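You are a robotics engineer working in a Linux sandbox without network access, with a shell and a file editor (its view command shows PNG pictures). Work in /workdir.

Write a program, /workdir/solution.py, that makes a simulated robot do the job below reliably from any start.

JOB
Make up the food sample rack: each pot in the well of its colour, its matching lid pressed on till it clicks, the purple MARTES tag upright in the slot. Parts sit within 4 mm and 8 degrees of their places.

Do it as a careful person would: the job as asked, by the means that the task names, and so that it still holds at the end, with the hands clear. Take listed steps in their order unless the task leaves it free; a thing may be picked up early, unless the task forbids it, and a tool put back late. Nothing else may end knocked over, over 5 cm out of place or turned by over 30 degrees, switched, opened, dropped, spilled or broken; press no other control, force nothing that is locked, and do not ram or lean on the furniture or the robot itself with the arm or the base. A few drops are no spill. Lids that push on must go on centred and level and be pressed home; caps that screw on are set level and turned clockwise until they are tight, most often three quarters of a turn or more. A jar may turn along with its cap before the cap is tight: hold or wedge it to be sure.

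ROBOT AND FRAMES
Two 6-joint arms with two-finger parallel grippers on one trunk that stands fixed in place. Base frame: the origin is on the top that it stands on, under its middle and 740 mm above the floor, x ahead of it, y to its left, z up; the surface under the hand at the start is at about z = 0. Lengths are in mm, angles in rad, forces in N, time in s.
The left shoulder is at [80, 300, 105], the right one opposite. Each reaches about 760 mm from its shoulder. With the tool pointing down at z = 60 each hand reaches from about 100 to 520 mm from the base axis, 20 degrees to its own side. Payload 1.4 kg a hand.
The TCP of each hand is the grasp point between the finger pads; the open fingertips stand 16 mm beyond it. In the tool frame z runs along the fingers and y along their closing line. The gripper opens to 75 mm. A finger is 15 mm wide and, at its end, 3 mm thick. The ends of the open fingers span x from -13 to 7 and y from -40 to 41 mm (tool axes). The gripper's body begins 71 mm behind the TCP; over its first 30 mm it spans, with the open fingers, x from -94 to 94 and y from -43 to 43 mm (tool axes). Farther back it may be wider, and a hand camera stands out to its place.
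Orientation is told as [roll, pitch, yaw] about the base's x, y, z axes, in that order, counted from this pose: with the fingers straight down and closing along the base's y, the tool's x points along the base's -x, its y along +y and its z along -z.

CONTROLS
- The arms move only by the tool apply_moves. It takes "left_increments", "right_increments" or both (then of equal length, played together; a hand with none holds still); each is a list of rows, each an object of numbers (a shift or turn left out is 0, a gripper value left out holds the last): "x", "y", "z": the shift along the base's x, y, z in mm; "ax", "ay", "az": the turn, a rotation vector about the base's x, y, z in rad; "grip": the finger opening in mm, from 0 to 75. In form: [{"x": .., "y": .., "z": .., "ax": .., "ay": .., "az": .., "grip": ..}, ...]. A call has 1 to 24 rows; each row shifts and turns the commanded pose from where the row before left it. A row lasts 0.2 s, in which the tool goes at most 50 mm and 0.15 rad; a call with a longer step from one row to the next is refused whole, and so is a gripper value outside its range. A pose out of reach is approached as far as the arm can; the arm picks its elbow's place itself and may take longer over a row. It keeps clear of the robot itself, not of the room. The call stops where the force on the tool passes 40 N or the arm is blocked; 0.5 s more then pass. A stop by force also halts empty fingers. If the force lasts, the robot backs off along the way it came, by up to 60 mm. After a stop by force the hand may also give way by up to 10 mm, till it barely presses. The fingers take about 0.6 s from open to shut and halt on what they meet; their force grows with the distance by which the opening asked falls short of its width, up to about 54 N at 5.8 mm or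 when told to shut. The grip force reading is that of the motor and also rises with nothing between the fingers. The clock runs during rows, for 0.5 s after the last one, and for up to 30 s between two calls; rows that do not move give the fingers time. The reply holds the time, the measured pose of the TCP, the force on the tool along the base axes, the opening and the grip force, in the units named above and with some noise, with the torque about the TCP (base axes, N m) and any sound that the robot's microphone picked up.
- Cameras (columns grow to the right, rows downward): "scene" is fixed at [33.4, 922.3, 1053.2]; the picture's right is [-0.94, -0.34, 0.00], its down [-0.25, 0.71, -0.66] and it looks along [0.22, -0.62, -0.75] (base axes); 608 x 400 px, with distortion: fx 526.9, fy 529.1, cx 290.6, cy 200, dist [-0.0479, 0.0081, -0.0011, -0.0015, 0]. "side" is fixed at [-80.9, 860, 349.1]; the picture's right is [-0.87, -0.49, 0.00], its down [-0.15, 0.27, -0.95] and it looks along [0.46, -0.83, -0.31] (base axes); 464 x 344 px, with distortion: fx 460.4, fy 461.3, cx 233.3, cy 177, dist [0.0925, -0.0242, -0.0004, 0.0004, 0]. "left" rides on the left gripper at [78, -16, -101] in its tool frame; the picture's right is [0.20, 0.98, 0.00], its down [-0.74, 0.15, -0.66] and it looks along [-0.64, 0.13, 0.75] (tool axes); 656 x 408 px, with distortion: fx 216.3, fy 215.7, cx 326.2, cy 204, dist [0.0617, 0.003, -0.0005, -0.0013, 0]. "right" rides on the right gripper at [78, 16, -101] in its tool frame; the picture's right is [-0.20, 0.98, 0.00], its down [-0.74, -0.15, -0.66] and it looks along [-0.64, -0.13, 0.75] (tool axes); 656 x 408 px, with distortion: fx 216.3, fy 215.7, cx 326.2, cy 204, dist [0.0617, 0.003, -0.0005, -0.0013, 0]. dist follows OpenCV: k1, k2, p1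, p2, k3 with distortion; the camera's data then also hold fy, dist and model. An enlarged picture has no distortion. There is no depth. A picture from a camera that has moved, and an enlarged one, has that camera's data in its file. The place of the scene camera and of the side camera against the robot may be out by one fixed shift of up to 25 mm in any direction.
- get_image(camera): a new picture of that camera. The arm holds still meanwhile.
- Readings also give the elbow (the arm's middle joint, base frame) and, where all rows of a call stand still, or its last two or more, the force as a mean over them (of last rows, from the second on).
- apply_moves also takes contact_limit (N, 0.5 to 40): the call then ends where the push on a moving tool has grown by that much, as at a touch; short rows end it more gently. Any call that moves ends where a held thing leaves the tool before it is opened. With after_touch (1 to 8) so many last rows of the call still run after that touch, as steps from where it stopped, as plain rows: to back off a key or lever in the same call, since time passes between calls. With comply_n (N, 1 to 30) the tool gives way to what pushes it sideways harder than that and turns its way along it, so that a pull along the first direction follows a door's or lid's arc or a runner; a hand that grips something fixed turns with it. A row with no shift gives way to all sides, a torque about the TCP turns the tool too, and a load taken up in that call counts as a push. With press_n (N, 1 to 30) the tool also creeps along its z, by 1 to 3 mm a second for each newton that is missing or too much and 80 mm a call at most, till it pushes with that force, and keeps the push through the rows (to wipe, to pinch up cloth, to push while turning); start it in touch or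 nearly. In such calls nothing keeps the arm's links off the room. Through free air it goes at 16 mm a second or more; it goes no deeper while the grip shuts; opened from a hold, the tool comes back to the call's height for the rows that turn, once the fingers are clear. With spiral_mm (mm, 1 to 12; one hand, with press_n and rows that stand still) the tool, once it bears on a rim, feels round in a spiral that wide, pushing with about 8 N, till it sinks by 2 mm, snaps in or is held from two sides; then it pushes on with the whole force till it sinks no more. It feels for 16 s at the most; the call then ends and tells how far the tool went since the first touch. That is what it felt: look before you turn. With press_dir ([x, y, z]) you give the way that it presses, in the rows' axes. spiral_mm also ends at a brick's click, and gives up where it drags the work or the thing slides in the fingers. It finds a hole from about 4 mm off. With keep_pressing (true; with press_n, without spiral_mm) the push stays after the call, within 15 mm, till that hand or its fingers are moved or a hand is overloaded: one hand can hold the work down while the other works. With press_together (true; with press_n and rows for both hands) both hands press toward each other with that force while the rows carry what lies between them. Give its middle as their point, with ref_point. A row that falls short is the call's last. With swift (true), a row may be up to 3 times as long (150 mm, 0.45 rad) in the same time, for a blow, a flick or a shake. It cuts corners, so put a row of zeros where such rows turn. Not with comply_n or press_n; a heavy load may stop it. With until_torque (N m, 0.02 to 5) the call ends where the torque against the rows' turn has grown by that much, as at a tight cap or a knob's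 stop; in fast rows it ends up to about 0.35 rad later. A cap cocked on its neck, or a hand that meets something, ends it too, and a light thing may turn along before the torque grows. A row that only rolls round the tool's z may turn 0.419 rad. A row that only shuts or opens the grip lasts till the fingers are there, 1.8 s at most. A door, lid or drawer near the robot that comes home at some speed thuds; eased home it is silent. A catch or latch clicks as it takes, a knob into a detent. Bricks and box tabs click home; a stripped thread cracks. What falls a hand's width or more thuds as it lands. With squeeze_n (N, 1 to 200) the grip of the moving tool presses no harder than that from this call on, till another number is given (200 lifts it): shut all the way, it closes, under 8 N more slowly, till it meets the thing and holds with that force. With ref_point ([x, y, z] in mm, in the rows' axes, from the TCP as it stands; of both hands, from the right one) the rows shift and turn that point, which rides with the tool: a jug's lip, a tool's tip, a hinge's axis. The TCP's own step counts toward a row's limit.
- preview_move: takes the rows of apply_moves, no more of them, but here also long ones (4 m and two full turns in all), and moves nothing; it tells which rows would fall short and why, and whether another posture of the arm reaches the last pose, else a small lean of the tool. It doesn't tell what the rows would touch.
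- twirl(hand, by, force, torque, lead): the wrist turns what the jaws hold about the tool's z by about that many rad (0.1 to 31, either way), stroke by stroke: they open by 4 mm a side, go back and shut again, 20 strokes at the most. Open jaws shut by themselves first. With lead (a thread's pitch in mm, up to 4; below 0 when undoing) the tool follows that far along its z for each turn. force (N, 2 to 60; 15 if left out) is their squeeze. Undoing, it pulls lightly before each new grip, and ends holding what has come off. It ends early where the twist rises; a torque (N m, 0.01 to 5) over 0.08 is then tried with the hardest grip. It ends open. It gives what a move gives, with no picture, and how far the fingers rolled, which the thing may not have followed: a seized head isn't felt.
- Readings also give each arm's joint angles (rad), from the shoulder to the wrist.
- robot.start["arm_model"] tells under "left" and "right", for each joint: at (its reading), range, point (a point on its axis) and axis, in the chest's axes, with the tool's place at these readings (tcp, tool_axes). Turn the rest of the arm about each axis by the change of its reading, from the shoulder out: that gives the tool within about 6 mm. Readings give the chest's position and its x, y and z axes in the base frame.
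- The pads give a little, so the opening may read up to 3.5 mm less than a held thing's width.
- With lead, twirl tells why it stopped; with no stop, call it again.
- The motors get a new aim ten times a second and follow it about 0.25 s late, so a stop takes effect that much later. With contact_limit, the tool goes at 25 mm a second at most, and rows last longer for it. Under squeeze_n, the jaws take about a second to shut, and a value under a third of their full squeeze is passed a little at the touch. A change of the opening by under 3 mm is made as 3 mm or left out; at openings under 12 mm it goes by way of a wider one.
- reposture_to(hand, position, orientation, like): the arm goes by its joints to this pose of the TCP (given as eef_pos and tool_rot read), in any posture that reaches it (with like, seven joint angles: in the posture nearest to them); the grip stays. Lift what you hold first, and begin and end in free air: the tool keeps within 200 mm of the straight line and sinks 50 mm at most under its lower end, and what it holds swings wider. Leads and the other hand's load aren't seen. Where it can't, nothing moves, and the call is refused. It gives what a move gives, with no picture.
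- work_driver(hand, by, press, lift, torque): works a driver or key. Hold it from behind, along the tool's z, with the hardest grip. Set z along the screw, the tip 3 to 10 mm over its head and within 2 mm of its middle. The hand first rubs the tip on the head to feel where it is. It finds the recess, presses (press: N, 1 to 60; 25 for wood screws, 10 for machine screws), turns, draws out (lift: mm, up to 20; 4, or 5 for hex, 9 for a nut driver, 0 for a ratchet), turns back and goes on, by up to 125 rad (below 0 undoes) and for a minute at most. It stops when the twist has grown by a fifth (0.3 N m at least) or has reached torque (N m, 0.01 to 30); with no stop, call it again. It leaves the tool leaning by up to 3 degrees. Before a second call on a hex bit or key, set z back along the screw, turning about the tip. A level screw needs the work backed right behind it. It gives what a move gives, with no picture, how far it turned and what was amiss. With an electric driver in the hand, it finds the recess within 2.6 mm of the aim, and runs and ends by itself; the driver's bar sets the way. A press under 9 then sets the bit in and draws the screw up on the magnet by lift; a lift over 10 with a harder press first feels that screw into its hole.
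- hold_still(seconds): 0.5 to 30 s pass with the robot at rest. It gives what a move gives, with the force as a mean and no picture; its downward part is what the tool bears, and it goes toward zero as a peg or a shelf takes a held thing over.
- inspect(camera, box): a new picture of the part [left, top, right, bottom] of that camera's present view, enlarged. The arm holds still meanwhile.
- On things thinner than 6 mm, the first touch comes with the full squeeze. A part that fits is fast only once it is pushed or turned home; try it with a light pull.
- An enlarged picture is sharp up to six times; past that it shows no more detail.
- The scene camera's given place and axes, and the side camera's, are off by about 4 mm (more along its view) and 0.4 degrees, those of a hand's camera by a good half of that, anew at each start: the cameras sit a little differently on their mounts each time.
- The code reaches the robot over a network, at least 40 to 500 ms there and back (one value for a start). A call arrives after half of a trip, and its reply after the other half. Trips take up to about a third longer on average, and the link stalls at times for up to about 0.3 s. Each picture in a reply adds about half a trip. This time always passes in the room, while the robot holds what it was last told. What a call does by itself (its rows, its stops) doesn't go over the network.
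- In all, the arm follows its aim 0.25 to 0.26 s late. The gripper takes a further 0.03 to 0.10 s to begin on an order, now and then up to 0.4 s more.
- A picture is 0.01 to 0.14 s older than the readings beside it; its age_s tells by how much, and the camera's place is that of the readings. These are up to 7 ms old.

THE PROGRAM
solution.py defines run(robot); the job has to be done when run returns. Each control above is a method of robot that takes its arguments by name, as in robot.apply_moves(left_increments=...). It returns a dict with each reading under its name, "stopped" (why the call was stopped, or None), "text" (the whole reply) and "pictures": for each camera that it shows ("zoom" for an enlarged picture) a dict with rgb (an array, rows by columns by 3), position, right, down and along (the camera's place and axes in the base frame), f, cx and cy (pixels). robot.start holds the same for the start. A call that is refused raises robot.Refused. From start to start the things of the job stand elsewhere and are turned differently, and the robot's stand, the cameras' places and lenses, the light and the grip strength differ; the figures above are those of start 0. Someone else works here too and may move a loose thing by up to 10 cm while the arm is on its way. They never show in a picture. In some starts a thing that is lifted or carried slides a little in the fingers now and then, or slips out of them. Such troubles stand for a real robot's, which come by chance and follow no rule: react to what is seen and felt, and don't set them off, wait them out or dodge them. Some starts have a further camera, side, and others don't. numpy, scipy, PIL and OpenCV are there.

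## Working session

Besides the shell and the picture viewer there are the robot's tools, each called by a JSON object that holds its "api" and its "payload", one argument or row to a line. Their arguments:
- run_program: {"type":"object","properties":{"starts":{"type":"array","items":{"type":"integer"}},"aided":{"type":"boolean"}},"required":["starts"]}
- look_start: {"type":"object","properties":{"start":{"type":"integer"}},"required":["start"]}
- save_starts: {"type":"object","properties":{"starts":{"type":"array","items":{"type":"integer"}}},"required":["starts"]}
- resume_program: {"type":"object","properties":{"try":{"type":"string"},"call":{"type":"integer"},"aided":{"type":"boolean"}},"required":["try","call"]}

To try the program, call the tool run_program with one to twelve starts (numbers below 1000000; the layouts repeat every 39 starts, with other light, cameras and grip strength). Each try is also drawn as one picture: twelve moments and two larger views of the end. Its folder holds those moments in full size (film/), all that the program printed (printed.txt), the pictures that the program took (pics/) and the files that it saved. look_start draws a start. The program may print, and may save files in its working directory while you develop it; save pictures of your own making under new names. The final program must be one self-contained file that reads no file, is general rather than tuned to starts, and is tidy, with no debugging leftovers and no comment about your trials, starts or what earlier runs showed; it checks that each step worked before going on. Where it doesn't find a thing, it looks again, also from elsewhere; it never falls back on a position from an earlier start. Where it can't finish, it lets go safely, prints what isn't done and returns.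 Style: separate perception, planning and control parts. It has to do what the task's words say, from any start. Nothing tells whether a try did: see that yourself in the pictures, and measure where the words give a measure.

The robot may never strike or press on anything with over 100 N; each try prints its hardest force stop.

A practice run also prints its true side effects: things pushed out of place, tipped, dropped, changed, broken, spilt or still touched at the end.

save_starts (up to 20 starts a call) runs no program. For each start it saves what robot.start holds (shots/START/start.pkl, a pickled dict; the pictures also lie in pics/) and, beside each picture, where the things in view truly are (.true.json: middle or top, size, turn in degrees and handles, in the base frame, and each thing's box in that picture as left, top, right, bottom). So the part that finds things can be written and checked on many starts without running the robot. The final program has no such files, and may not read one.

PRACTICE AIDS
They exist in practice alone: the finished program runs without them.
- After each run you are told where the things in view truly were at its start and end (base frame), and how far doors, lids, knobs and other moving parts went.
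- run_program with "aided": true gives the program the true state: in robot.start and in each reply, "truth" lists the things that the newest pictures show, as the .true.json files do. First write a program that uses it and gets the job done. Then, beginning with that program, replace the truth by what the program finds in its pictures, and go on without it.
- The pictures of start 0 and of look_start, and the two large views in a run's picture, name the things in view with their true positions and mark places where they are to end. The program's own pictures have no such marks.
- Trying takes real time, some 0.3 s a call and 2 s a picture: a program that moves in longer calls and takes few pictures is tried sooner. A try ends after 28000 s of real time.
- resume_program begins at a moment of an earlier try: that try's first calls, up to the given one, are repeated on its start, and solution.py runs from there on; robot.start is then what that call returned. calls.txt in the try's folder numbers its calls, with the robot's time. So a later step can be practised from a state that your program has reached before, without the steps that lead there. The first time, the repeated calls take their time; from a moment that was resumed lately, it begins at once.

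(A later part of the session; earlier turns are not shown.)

View /workdir/dev/scene_0.png

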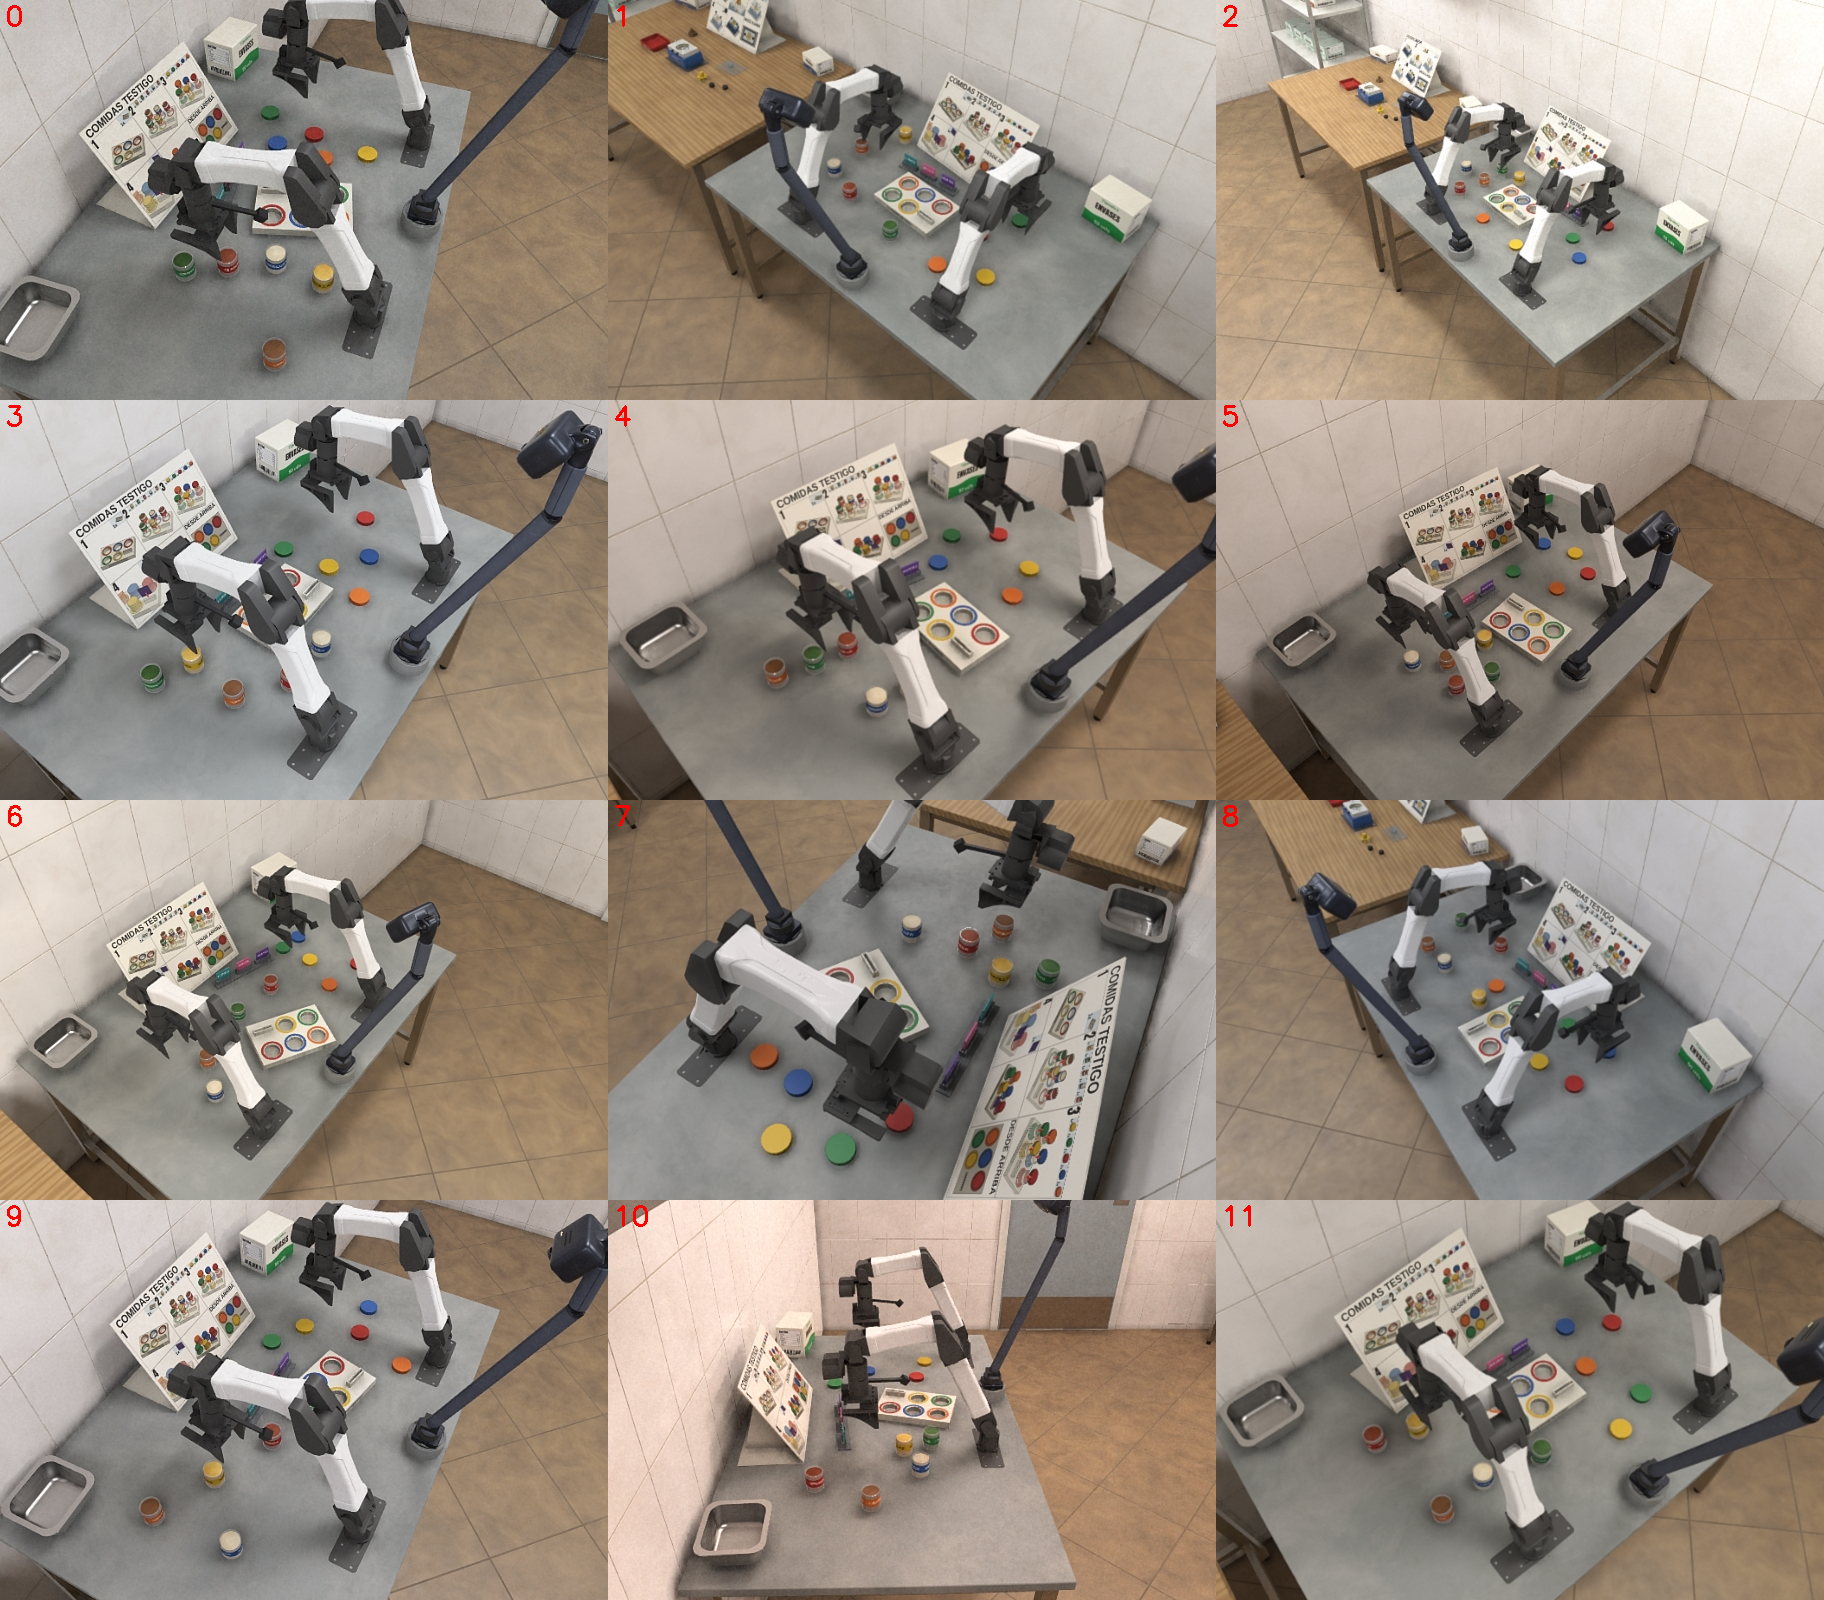

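View /workdir/dev/scene_12.png

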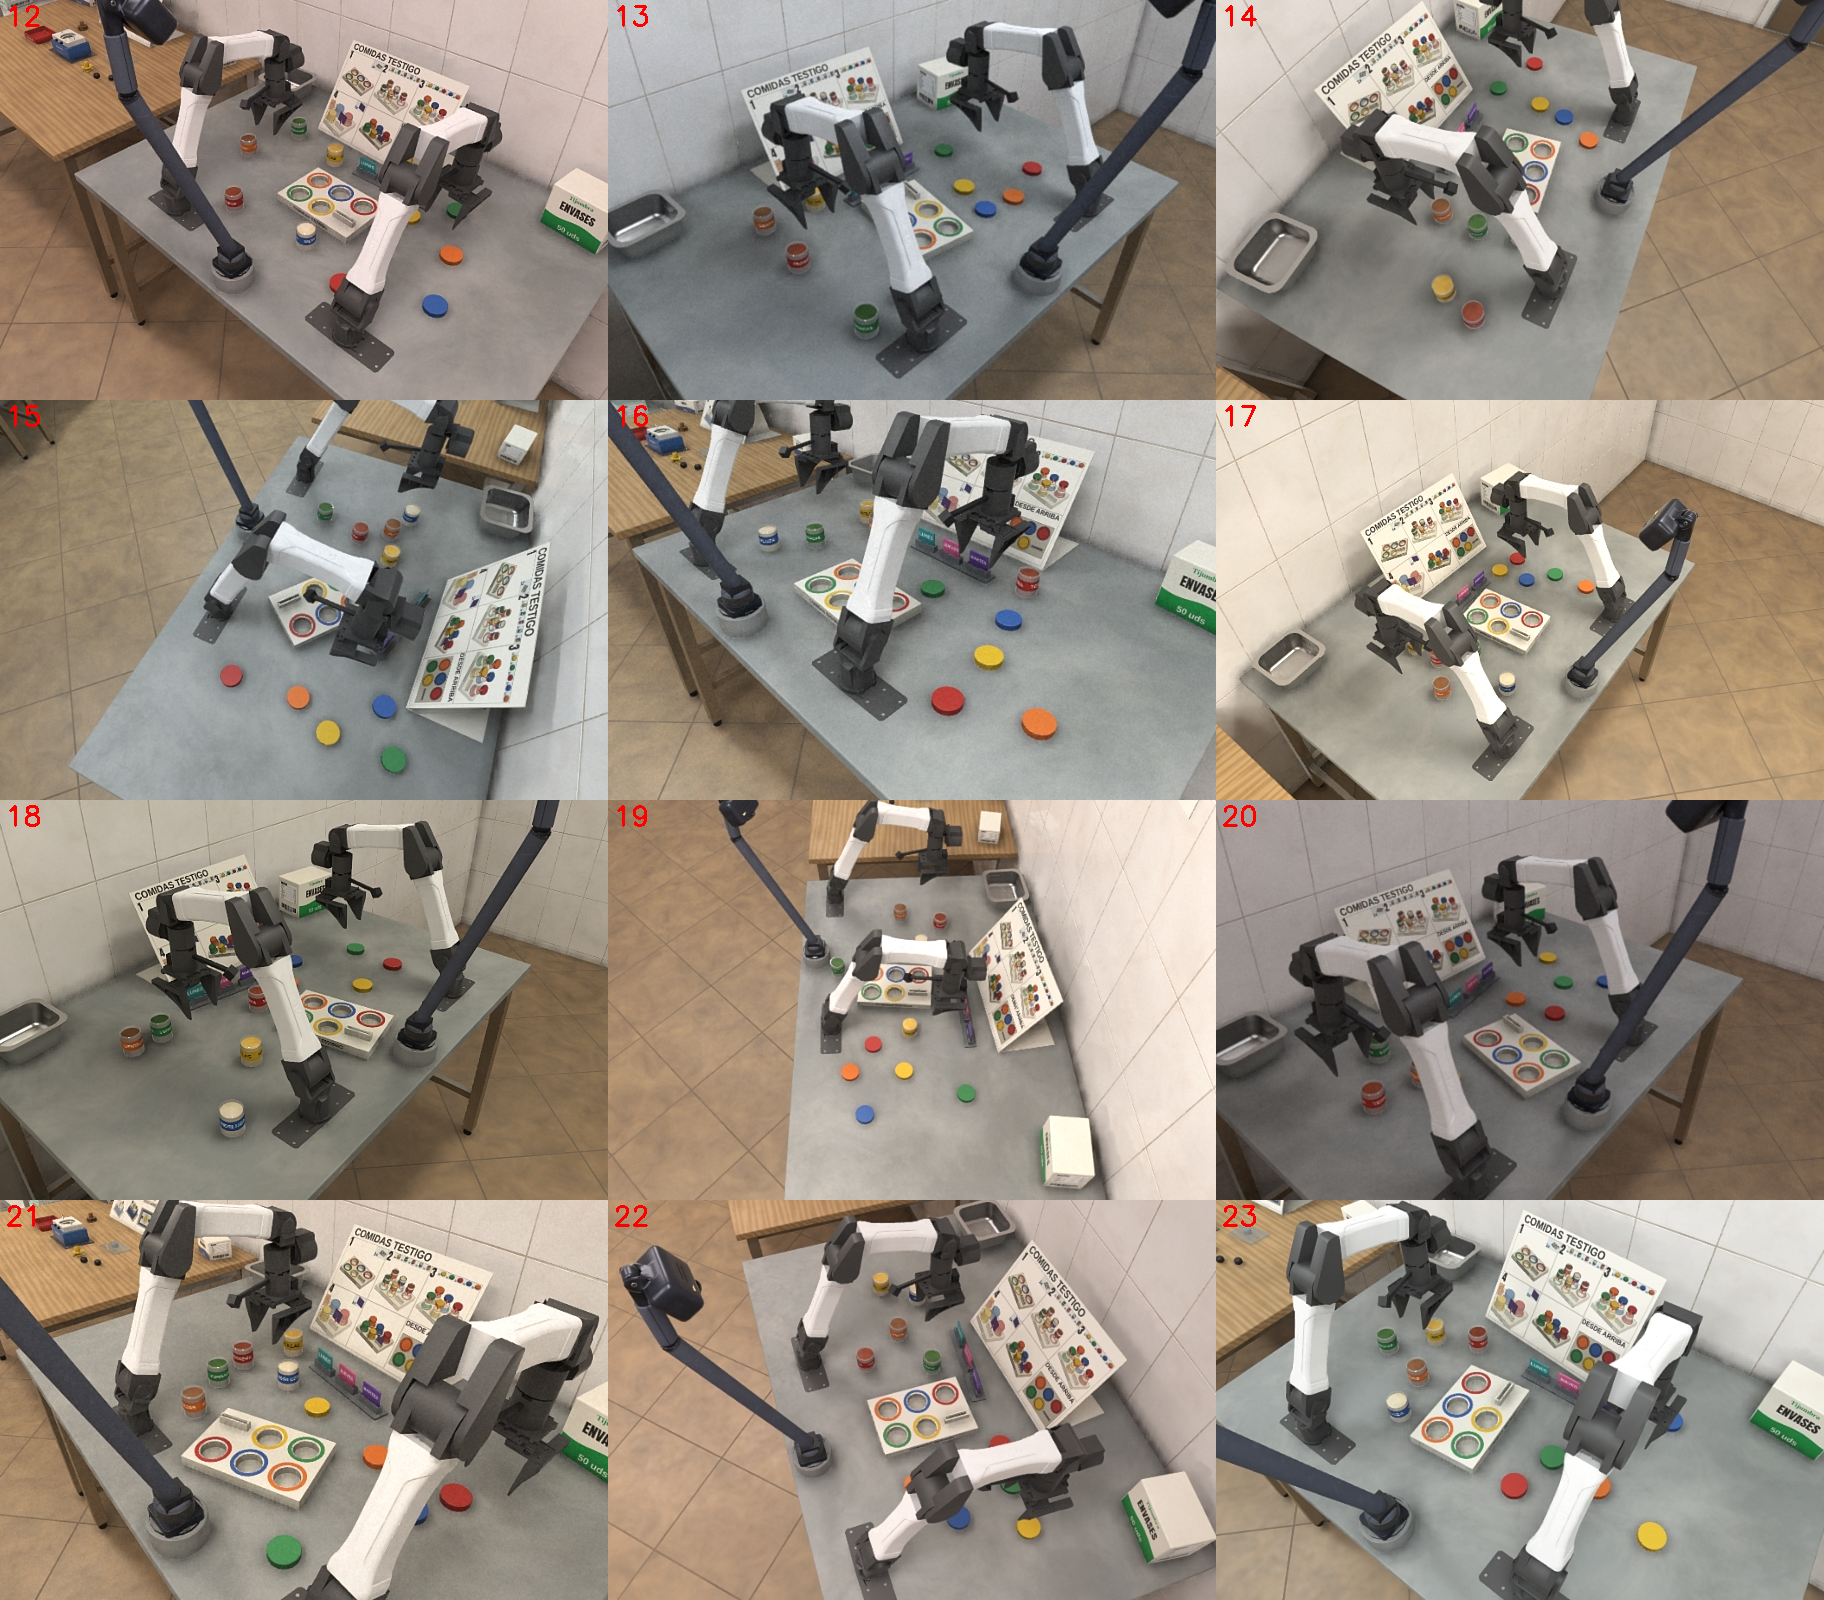

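View /workdir/dev/scene_24.png

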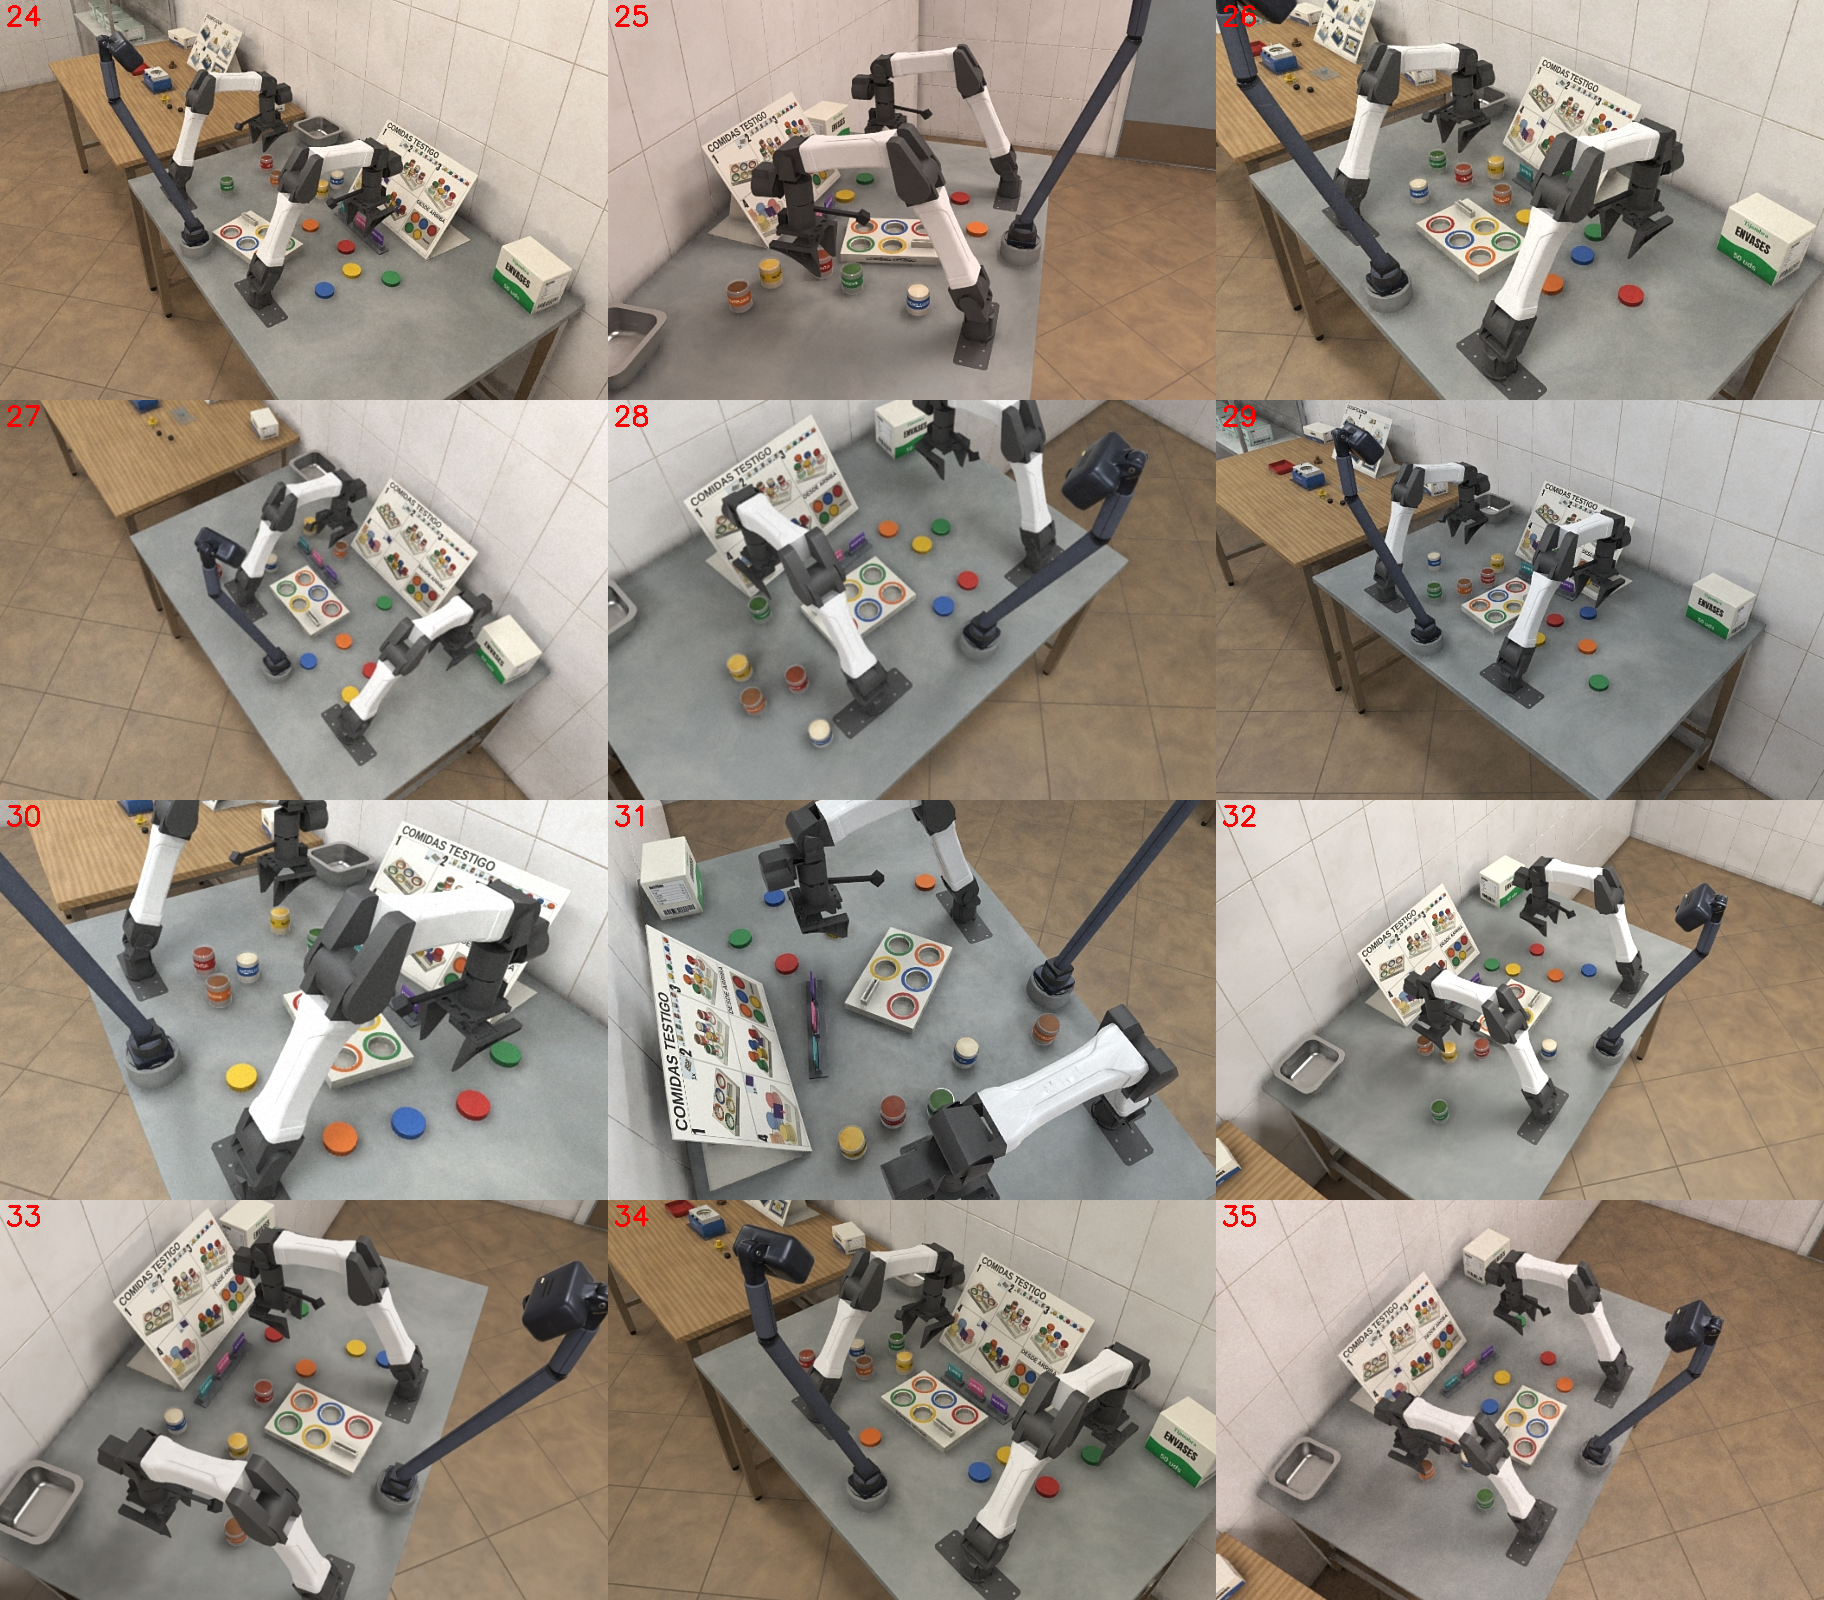

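View /workdir/runs/002_start1/pics/000_side.png

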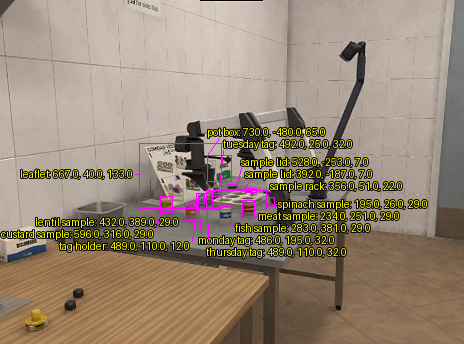

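```bash
cd /workdir; cat > solution.py <<'E'
import numpy as np, time, os, sys
def run(robot):
    print(os.getcwd(), sys.path, os.listdir('.'))
    print([a for a in dir(robot) if not a.startswith('_')])
    print(robot.start.keys())
    t=time.time()
    r=robot.apply_moves(left_increments=[{"z":20,"y":10,"x":-10}]*5, right_increments=[{"z":20,"y":-10,"x":-10}]*5)
    print(time.time()-t, r.keys(), r['pictures'].keys()); print(r['text']); print(r.get('truth'))
    t=time.time()
    r=robot.get_image(camera='scene'); print(time.time()-t, r.keys(), r['pictures'].keys()); print(r['text'])
    T={x['name']:x for x in r['truth']}
    for n in ['sample rack','leaflet','tag holder','fish sample','sample lid']:
        if n in T and 'box' in T[n]:
            b=T[n]['box']; t=time.time()
            q=robot.inspect(camera='scene',box=[b[0]-10,b[1]-15,b[2]+10,b[3]+10])
            print(n,b,time.time()-t,{k:(v if k!='rgb' else v.shape) for k,v in q['pictures']['zoom'].items()}); print(q['text'])
    t=time.time()
    r=robot.hold_still(seconds=0.5); print(time.time()-t, r['text'])
    r=robot.preview_move(left_increments=[{"x":300}]); print(r)
E
```

```text
(no output)
```

{"api": "run_program", "payload": {
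  "starts": [21],
  "aided": true
}}

```text
start 21: the program ran to its end; ended at 3 s after 4 calls; force stops 0; side effects: none; picture: runs/004_start21/film.png
truly, at the start (base frame, mm): sample rack middle [207.0, 59.0, 22.0], turned 114.0 degrees; lentil sample middle [183.0, 267.0, 29.0], turned 180.0 degrees; fish sample middle [406.0, 220.0, 29.0], turned -129.0 degrees; meat sample middle [375.0, 359.0, 29.0], turned -140.0 degrees; spinach sample middle [286.0, 332.0, 29.0], turned 83.0 degrees; custard sample middle [509.0, 328.0, 29.0], turned -156.0 degrees; tuesday tag middle [491.0, 36.0, 32.0], turned -96.0 degrees; sample lid middle [384.0, -86.0, 7.0], turned 105.0 degrees; sample lid middle [333.0, -215.0, 7.0], turned -14.0 degrees; sample lid middle [417.0, -246.0, 7.0], turned -88.0 degrees; sample lid middle [109.0, -141.0, 7.0], turned -67.0 degrees; sample lid middle [396.0, 105.0, 7.0], turned 27.0 degrees; monday tag middle [509.0, 205.0, 32.0], turned -96.0 degrees; thursday tag middle [500.0, 121.0, 32.0], turned -96.0 degrees; tag holder middle [500.0, 121.0, 12.0], turned -96.0 degrees; leaflet middle [715.0, 182.0, 133.0], turned -91.0 degrees
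truly, at the end (base frame, mm): sample rack middle [207.0, 59.0, 22.0], turned 114.0 degrees; lentil sample middle [183.0, 267.0, 29.0], turned 180.0 degrees; fish sample middle [406.0, 220.0, 29.0], turned -129.0 degrees; meat sample middle [375.0, 359.0, 29.0], turned -140.0 degrees; spinach sample middle [286.0, 332.0, 29.0], turned 83.0 degrees; custard sample middle [509.0, 328.0, 29.0], turned -156.0 degrees; tuesday tag middle [491.0, 36.0, 32.0], turned -96.0 degrees; sample lid middle [384.0, -86.0, 7.0], turned 105.0 degrees; sample lid middle [333.0, -215.0, 7.0], turned -14.0 degrees; sample lid middle [417.0, -246.0, 7.0], turned -88.0 degrees; sample lid middle [109.0, -141.0, 7.0], turned -67.0 degrees; sample lid middle [396.0, 105.0, 7.0], turned 27.0 degrees; monday tag middle [509.0, 205.0, 32.0], turned -96.0 degrees; thursday tag middle [500.0, 121.0, 32.0], turned -96.0 degrees; tag holder middle [500.0, 121.0, 12.0], turned -96.0 degrees; leaflet middle [715.0, 182.0, 133.0], turned -91.0 degrees
nd (1 is at the shoulder); short by 295.0 mm and 0.0 rad; no clear posture reaches the last pose from here)', 'left hand would fall short': 'row 1 (row 1: joint 4 at its end (1 is at the shoulder); short by 295.0 mm and 0.0 rad; no clear posture reaches the last pose from here)', 'truth': [{'name': 'sample rack', 'centre': [207.0, 59.0, 22.0], 'size': [250.0, 166.0, 44.0], 'yaw': 114.0, 'tilt': 0, 'foot_top_z': [0.0, 44.0]}, {'name': 'lentil sample', 'centre': [183.0, 267.0, 29.0], 'size': [49.0, 49.0, 58.0], 'yaw': 180.0, 'tilt': 0, 'foot_top_z': [0.0, 58.0]}, {'name': 'fish sample', 'centre': [406.0, 220.0, 29.0], 'size': [49.0, 49.0, 58.0], 'yaw': -129.0, 'tilt': 0, 'foot_top_z': [0.0, 58.0]}, {'name': 'meat sample', 'centre': [375.0, 359.0, 29.0],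 'size': [49.0, 49.0, 58.0], 'yaw': -140.0, 'tilt': 0, 'foot_top_z': [0.0, 58.0]}, {'name': 'spinach sample', 'centre': [286.0, 332.0, 29.0], 'size': [49.0, 49.0, 58.0], 'yaw': 83.0, 'tilt': 0, 'foot_top_z': [0.0, 58.0]}, {'name': 'custard sample', 'centre': [509.0, 328.0, 29.0], 'size': [49.0, 49.0, 58.0], 'yaw': -156.0, 'tilt': 0, 'foot_top_z': [0.0, 58.0]}, {'name': 'tuesday tag', 'centre': [491.0, 36.0, 32.0], 'size': [55.0, 4.0, 52.0], 'yaw': -96.0, 'tilt': 0, 'foot_top_z': [6.0, 58.0]}, {'name': 'sample lid', 'centre': [384.0, -86.0, 7.0], 'size': [56.0, 56.0, 14.0], 'yaw': 105.0, 'tilt': 0, 'foot_top_z': [0.0, 14.0]}, {'name': 'sample lid', 'centre': [333.0, -215.0, 7.0], 'size': [56.0, 56.0, 14.0], 'yaw': -14.0, 'tilt': 0, 'foot_top_z': [0.0, 14.0]}, {'name': 'sample lid', 'centre': [417.0, -246.0, 7.0], 'size': [56.0, 56.0, 14.0], 'yaw': -88.0, 'tilt': 0, 'foot_top_z': [0.0, 14.0]}, {'name': 'sample lid', 'centre': [109.0, -141.0, 7.0], 'size': [56.0, 56.0, 14.0], 'yaw': -67.0, 'tilt': 0, 'foot_top_z': [0.0, 14.0]}, {'name': 'sample lid', 'centre': [396.0, 105.0, 7.0], 'size': [56.0, 56.0, 14.0], 'yaw': 27.0, 'tilt': 0, 'foot_top_z': [0.0, 14.0]}, {'name': 'monday tag', 'centre': [509.0, 205.0, 32.0], 'size': [55.0, 4.0, 52.0], 'yaw': -96.0, 'tilt': 0, 'foot_top_z': [6.0, 58.0]}, {'name': 'thursday tag', 'centre': [500.0, 121.0, 32.0], 'size': [55.0, 4.0, 52.0], 'yaw': -96.0, 'tilt': 0, 'foot_top_z': [6.0, 58.0]}, {'name': 'tag holder', 'centre': [500.0, 121.0, 12.0], 'size': [250.0, 40.0, 24.0], 'yaw': -96.0, 'tilt': 0, 'foot_top_z': [0.0, 24.0]}, {'name': 'leaflet', 'centre': [715.0, 182.0, 133.0], 'size': [420.0, 193.0, 265.0], 'yaw': -91.0, 'tilt': 0, 'foot_top_z': [0.0, 265.0]}], 'pictures': {}}
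```

```bash
cd /workdir/runs/004_start21; ls -R . | head -60; cat calls.txt; cut -c1-900 printed.txt
```

```text
.:
calls.txt
film
film.png
pics
printed.txt
solution.py

./film:
00_0s.png
01_0s.png
02_0s.png
03_1s.png
04_1s.png
05_1s.png
06_1s.png
07_1s.png
08_1s.png
09_3s.png
10_3s.png
11_3s.png

./pics:
000_left.json
000_left.png
000_right.json
000_right.png
000_scene.json
000_scene.png
000_side.json
000_side.png
002_scene.json
002_scene.png
1 1.1 s apply_moves
2 1.3 s get_image
3 2.6 s hold_still
4 2.9 s preview_move
['Refused', 'start']
dict_keys(['stopped', 'text', 'time', 'left_eef_pos', 'left_tool_rot', 'left_ft_force', 'left_torque', 'left_grip_width', 'left_grasp_force', 'left_joint angles', 'left_elbow', 'right_eef_pos', 'right_tool_rot', 'right_ft_force', 'right_torque', 'right_grip_width', 'right_grasp_force', 'right_joint angles', 'right_elbow', 'chest position', 'chest axes', 'truth', 'pictures', 'arm_model'])
0.5499372482299805 dict_keys(['stopped', 'text', 'time', 'left_eef_pos', 'left_tool_rot', 'left_ft_force', 'left_torque', 'left_grip_width', 'left_grasp_force', 'left_joint angles', 'left_elbow', 'right_eef_pos', 'right_tool_rot', 'right_ft_force', 'right_torque', 'right_grip_width', 'right_grasp_force', 'right_joint angles', 'right_elbow', 'right hand out of reach, approached as far as the arm can', "left joints allow a turn about the tool's z of", "right joints allow a turn about the tool's z of", 'chest position', 'chest axes', 'truth', 'pictures']) dict_keys([])
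time: 1.1
left_eef_pos: [375.5, 316.6, 152.4]
left_tool_rot: [-0.005, 0.033, -0.002]
left_ft_force: [0.9, -0.8, -1.7]
left_torque: [0.0, -0.07, 0.06]
left_grip_width: 75.0
left_grasp_force: 0.1
left_joint angles: [-0.047, 0.386, 0.0, 1.262, 1.529, 1.567, -0.049]
left_elbow: [179.1, 306.0, 350.1]
right_eef_pos: [379.7, -313.5, 151.2]
right_tool_rot: [0.004, 0.035, -0.002]
right_ft_force: [-5.3, -0.1, -2.4]
right_torque: [-0.02, -0.05, -0.05]
right_grip_width: 75.0
right_grasp_force: 0.3
right_joint angles: [-0.038, 0.405, 0.0, 1.239, 1.532, 1.569, -0.038]
right_elbow: [184.0, -305.1, 347.8]
right hand out of reach, approached as far as the arm can: row 2 (row 2: joint 4 at its end (1 is at the shoulder); short by 8.0 mm and 0.0 rad)
left joints allow a turn about the tool's z of: [2.094, -2.094]
right joints allow a turn about the tool's z of: [2.094, -2.094]
chest position: [-0.1, 0.0, 105.1]
chest axes: [[1.0, 0.0, 0.0], [0.0, 1.0, 0.0], [0.0, 0.0, 1.0]]
[{'name': 'sample rack', 'centre': [207.0, 59.0, 22.0], 'size': [250.0, 166.0, 44.0], 'yaw': 114.0, 'tilt': 0, 'foot_top_z': [0.0, 44.0]}, {'name': 'lentil sample', 'centre': [183.0, 267.0, 29.0], 'size': [49.0, 49.0, 58.0], 'yaw': 180.0, 'tilt': 0, 'foot_top_z': [0.0, 58.0]}, {'name': 'fish sample', 'centre': [406.0, 220.0, 29.0], 'size': [49.0, 49.0, 58.0], 'yaw': -129.0, 'tilt': 0, 'foot_top_z': [0.0, 58.0]}, {'name': 'meat sample', 'centre': [375.0, 359.0, 29.0], 'size': [49.0, 49.0, 58.0], 'yaw': -140.0, 'tilt': 0, 'foot_top_z': [0.0, 58.0]}, {'name': 'spinach sample', 'centre': [286.0, 332.0, 29.0], 'size': [49.0, 49.0, 58.0], 'yaw': 83.0, 'tilt': 0, 'foot_top_z': [0.0, 58.0]}, {'name': 'custard sample', 'centre': [509.0, 328.0, 29.0], 'size': [49.0, 49.0, 58.0], 'yaw': -156.0, 'tilt': 0, 'foot_top_z': [0.0, 58.0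]}, {'name': 'tuesday tag', 'centre': [491.0, 36.0, 32.0], 'size': [55
0.6470241546630859 dict_keys(['stopped', 'text', 'taken', 'truth', 'pictures']) dict_keys(['scene'])
taken
0.5681929588317871 time: 2.6
left_eef_pos: [375.8, 316.4, 152.1]
left_tool_rot: [-0.005, 0.033, -0.002]
left_ft_force: [0.4, 0.7, 0.3]
left_mean force: [0.22, -0.62, -0.55]
left_torque: [0.01, -0.03, 0.01]
left_grip_width: 75.0
left_grasp_force: 0.1
left_joint angles: [-0.047, 0.386, 0.0, 1.262, 1.527, 1.567, -0.047]
left_elbow: [179.1, 306.0, 350.1]
right_eef_pos: [379.8, -313.3, 151.3]
right_tool_rot: [0.004, 0.035, -0.002]
right_ft_force: [-0.6, 0.5, -0.7]
right_mean force: [-0.52, 0.43, -0.69]
right_torque: [0.01, -0.02, -0.07]
right_grip_width: 75.0
right_grasp_force: 0.0
right_joint angles: [-0.038, 0.405, 0.0, 1.239, 1.532, 1.569, -0.037]
right_elbow: [184.0, -305.1, 347.8]
chest position: [-0.1, 0.0, 105.1]
chest axes: [[1.0, 0.0, 0.0], [0.0, 1.0, 0.0], [0.0, 0.0, 1.0]]
{'stopped': None, 'text': 'left hand would fall short: row 1 (row 1: joint 4 at its end (1 is at the shoulder); short by 295.0 mm and 0.0 rad; no clear posture reaches the last pose from here)', 'left hand would fall short': 'row 1 (row 1: joint 4 at its end (1 is at the shoulder); short by 295.0 mm and 0.0 rad; no clear posture reaches the last pose from here)', 'truth': [{'name': 'sample rack', 'centre': [207.0, 59.0, 22.0], 'size': [250.0, 166.0, 44.0], 'yaw': 114.0, 'tilt': 0, 'foot_top_z': [0.0, 44.0]}, {'name': 'lentil sample', 'centre': [183.0, 267.0, 29.0], 'size': [49.0, 49.0, 58.0], 'yaw': 180.0, 'tilt': 0, 'foot_top_z': [0.0, 58.0]}, {'name': 'fish sample', 'centre': [406.0, 220.0, 29.0], 'size': [49.0, 49.0, 58.0], 'yaw': -129.0, 'tilt': 0, 'foot_top_z': [0.0, 58.0]}, {'name': 'meat sample', 'centre': [375.0, 359.0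, 29.0], 'size': [49.0, 49.0, 58.0], 'yaw': -140.0, 'tilt': 0,
```

```bash
cd /workdir; cat > dev/kin0.py <<'E'
import numpy as np, pickle
from scipy.spatial.transform import Rotation as Rot
R0=np.diag([-1.,1,-1])
def rpy2R(r): return Rot.from_euler('xyz',r).as_matrix()@R0
def R2rpy(R): return Rot.from_matrix(R@R0.T).as_euler('xyz')
def rv(v): return Rot.from_rotvec(v).as_matrix()
IDX=[0,1,3,4,5,6]
class Arm:
    def __init__(s,start,side):
        m=start['arm_model'][side]; c=np.array(start['chest position'])
        s.q0=np.array(m['at'])[IDX]; s.pt=np.array(m['point'])[IDX]+[0,0,105]; s.ax=np.array(m['axis'])[IDX]
        s.ax/=np.linalg.norm(s.ax,axis=1)[:,None]
        s.rng=np.array(m['range'])[IDX]; s.p=np.array(m['tcp'])+[0,0,105]; s.R=Rot.from_matrix(np.array(m['tool_axes']).T).as_matrix()
    def fk(s,q,jac=False):
        R=np.eye(3); t=np.zeros(3); P=[];A=[]
        for i in range(6):
            P.append(R@s.pt[i]+t); A.append(R@s.ax[i])
            Ri=rv(s.ax[i]*(q[i]-s.q0[i])); t=t+R@(s.pt[i]-Ri@s.pt[i]); R=R@Ri
        p=R@s.p+t; Rt=R@s.R
        if jac:
            P=np.array(P);A=np.array(A)
            return p,Rt,np.vstack([np.cross(A,p-P).T,A.T]),P
        return p,Rt
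    def ik(s,p,R,q=None):
        q=s.q0.copy() if q is None else q.copy()
        for _ in range(60):
            pp,RR,J,_=s.fk(q,True)
            e=np.r_[p-pp,200*Rot.from_matrix(R@RR.T).as_rotvec()]; J[3:]*=200
            if np.abs(e).max()<0.05: return q,0
            dq=np.linalg.solve(J.T@J+25*np.eye(6),J.T@e); dq*=min(1,0.4/np.abs(dq).max())
            q=np.clip(q+dq,s.rng[:,0],s.rng[:,1])
        return q,np.linalg.norm(e)
E
python3 - <<'E'
import sys; sys.path.insert(0,'/workdir/dev')
from kin0 import *
np.set_printoptions(precision=4,suppress=True,linewidth=150)
for st in (0,5,21):
    d=pickle.load(open(f'/workdir/shots/{st}/start.pkl','rb'))
    for side in('left','right'):
        a=Arm(d,side); q=np.array([0,0,np.pi/2,0,np.pi/2,0])
        p,R,J,P=a.fk(q,True); print(side,p,R.ravel()); print(P.ravel()); print(J[3:].T.ravel())
d=pickle.load(open(f'/workdir/shots/21/start.pkl','rb'));a=Arm(d,'left')
print(a.fk(np.array([-0.047, 0.386, 1.262, 1.529, 1.567, -0.049]))[0])
for z in (18,45,80,120,160,200,250):
    out=[]
    for tilt in (-10,0,10,20,30,40):
        ok=[r for r in range(40,720,10) if a.ik(np.array([60+r,300,z]),rpy2R([0,-np.radians(tilt),0]))[1]<1]
        out.append((tilt,(min(ok),max(ok)) if ok else None))
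    print(z,out)
E
```

```text
left [565.3149 300.0018 384.9785] [-0.0001  0.0001  1.     -0.      1.     -0.0001 -1.     -0.     -0.0001]
[ 60.     300.      64.1     80.0009 299.9362 105.      80.0388 300.0182 369.0583 325.0258 300.0336 429.0093 399.0307 299.9907 468.4384 434.3571
 299.9649 428.9478]
[ 0.      0.     -1.     -0.      1.      0.     -0.      1.      0.     -0.      1.     -0.      0.0001 -0.      1.     -1.      0.0001  0.0001]
right [ 565.2238 -300.0627  384.9773] [-0.      0.0001  1.     -0.0001  1.     -0.0001 -1.     -0.0001 -0.    ]
[  60.     -300.       64.1      80.0009 -299.9292  105.       79.999  -299.9812  368.9919  325.0029 -300.0049  429.0083  398.914  -300.0461
  468.5206  434.2659 -299.999   428.989 ]
[ 0.      0.      1.      0.0001  1.      0.      0.0001  1.     -0.      0.0001  1.     -0.     -0.     -0.     -1.      1.     -0.0001 -0.    ]
left [565.3332 299.9534 385.0252] [ 0.0001  0.      1.     -0.      1.     -0.     -1.     -0.      0.0001]
[ 60.     300.      64.1     80.0002 300.0118 105.      80.0466 299.9541 369.0178 325.0091 299.9629 429.0294 398.9355 299.9716 468.5096 434.2529
 300.0555 428.9799]
[ 0.      0.     -1.      0.      1.      0.      0.      1.     -0.      0.      1.     -0.     -0.0001 -0.      1.     -1.      0.     -0.0001]
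right [ 565.3916 -299.9802  385.0219] [-0.0002 -0.0001  1.      0.0001  1.      0.0001 -1.      0.0001 -0.0002]
[  60.     -300.       64.1      80.0009 -299.9326  105.       80.0082 -300.0068  369.0821  325.0305 -299.9747  429.0581  399.0324 -300.0231
  468.4923  434.3777 -300.0049  428.9876]
[ 0.      0.      1.      0.      1.      0.      0.      1.     -0.      0.      1.      0.     -0.0001 -0.     -1.      1.      0.0001 -0.0002]
left [565.2807 300.0197 385.0777] [ 0.0001  0.      1.     -0.0001  1.     -0.     -1.     -0.0001  0.0001]
[ 60.     300.      64.1     80.0009 299.9396 105.      79.9969 299.9439 369.015  324.9494 300.003  429.0416 398.9694 299.9634 468.5372 434.1906
 300.015  429.1103]
[ 0.      0.     -1.      0.      1.      0.      0.      1.     -0.      0.      1.     -0.     -0.0001 -0.      1.     -1.     -0.     -0.0001]
right [ 565.266  -299.9611  384.9769] [-0.0002 -0.0001  1.     -0.0001  1.      0.0001 -1.     -0.0001 -0.0002]
[  60.     -300.       64.1      80.0009 -299.9326  105.       79.999  -300.0199  368.9918  324.998  -299.9884  428.9736  398.9899 -299.9339
  468.5216  434.242  -299.971   429.0198]
[ 0.      0.      1.     -0.0001  1.      0.     -0.0001  1.     -0.     -0.0001  1.     -0.     -0.0001 -0.     -1.      1.      0.0001 -0.0002]
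[375.4346 316.3876 151.9129]
18 [(-10, (40, 410)), (0, (40, 460)), (10, (40, 510)), (20, (40, 550)), (30, (60, 590)), (40, (110, 640))]
45 [(-10, (40, 390)), (0, (40, 450)), (10, (40, 500)), (20, (40, 540)), (30, (40, 590)), (40, (90, 630))]
80 [(-10, (40, 360)), (0, (40, 430)), (10, (40, 480)), (20, (40, 530)), (30, (40, 570)), (40, (60, 620))]
120 [(-10, (70, 300)), (0, (60, 390)), (10, (50, 450)), (20, (50, 510)), (30, (40, 550)), (40, (40, 600))]
160 [(-10, None), (0, (120, 320)), (10, (90, 410)), (20, (70, 480)), (30, (60, 530)), (40, (50, 580))]
200 [(-10, None), (0, None), (10, (160, 350)), (20, (110, 440)), (30, (80, 500)), (40, (60, 550))]
250 [(-10, None), (0, None), (10, None), (20, (200, 350)), (30, (130, 450)), (40, (90, 510))]
```

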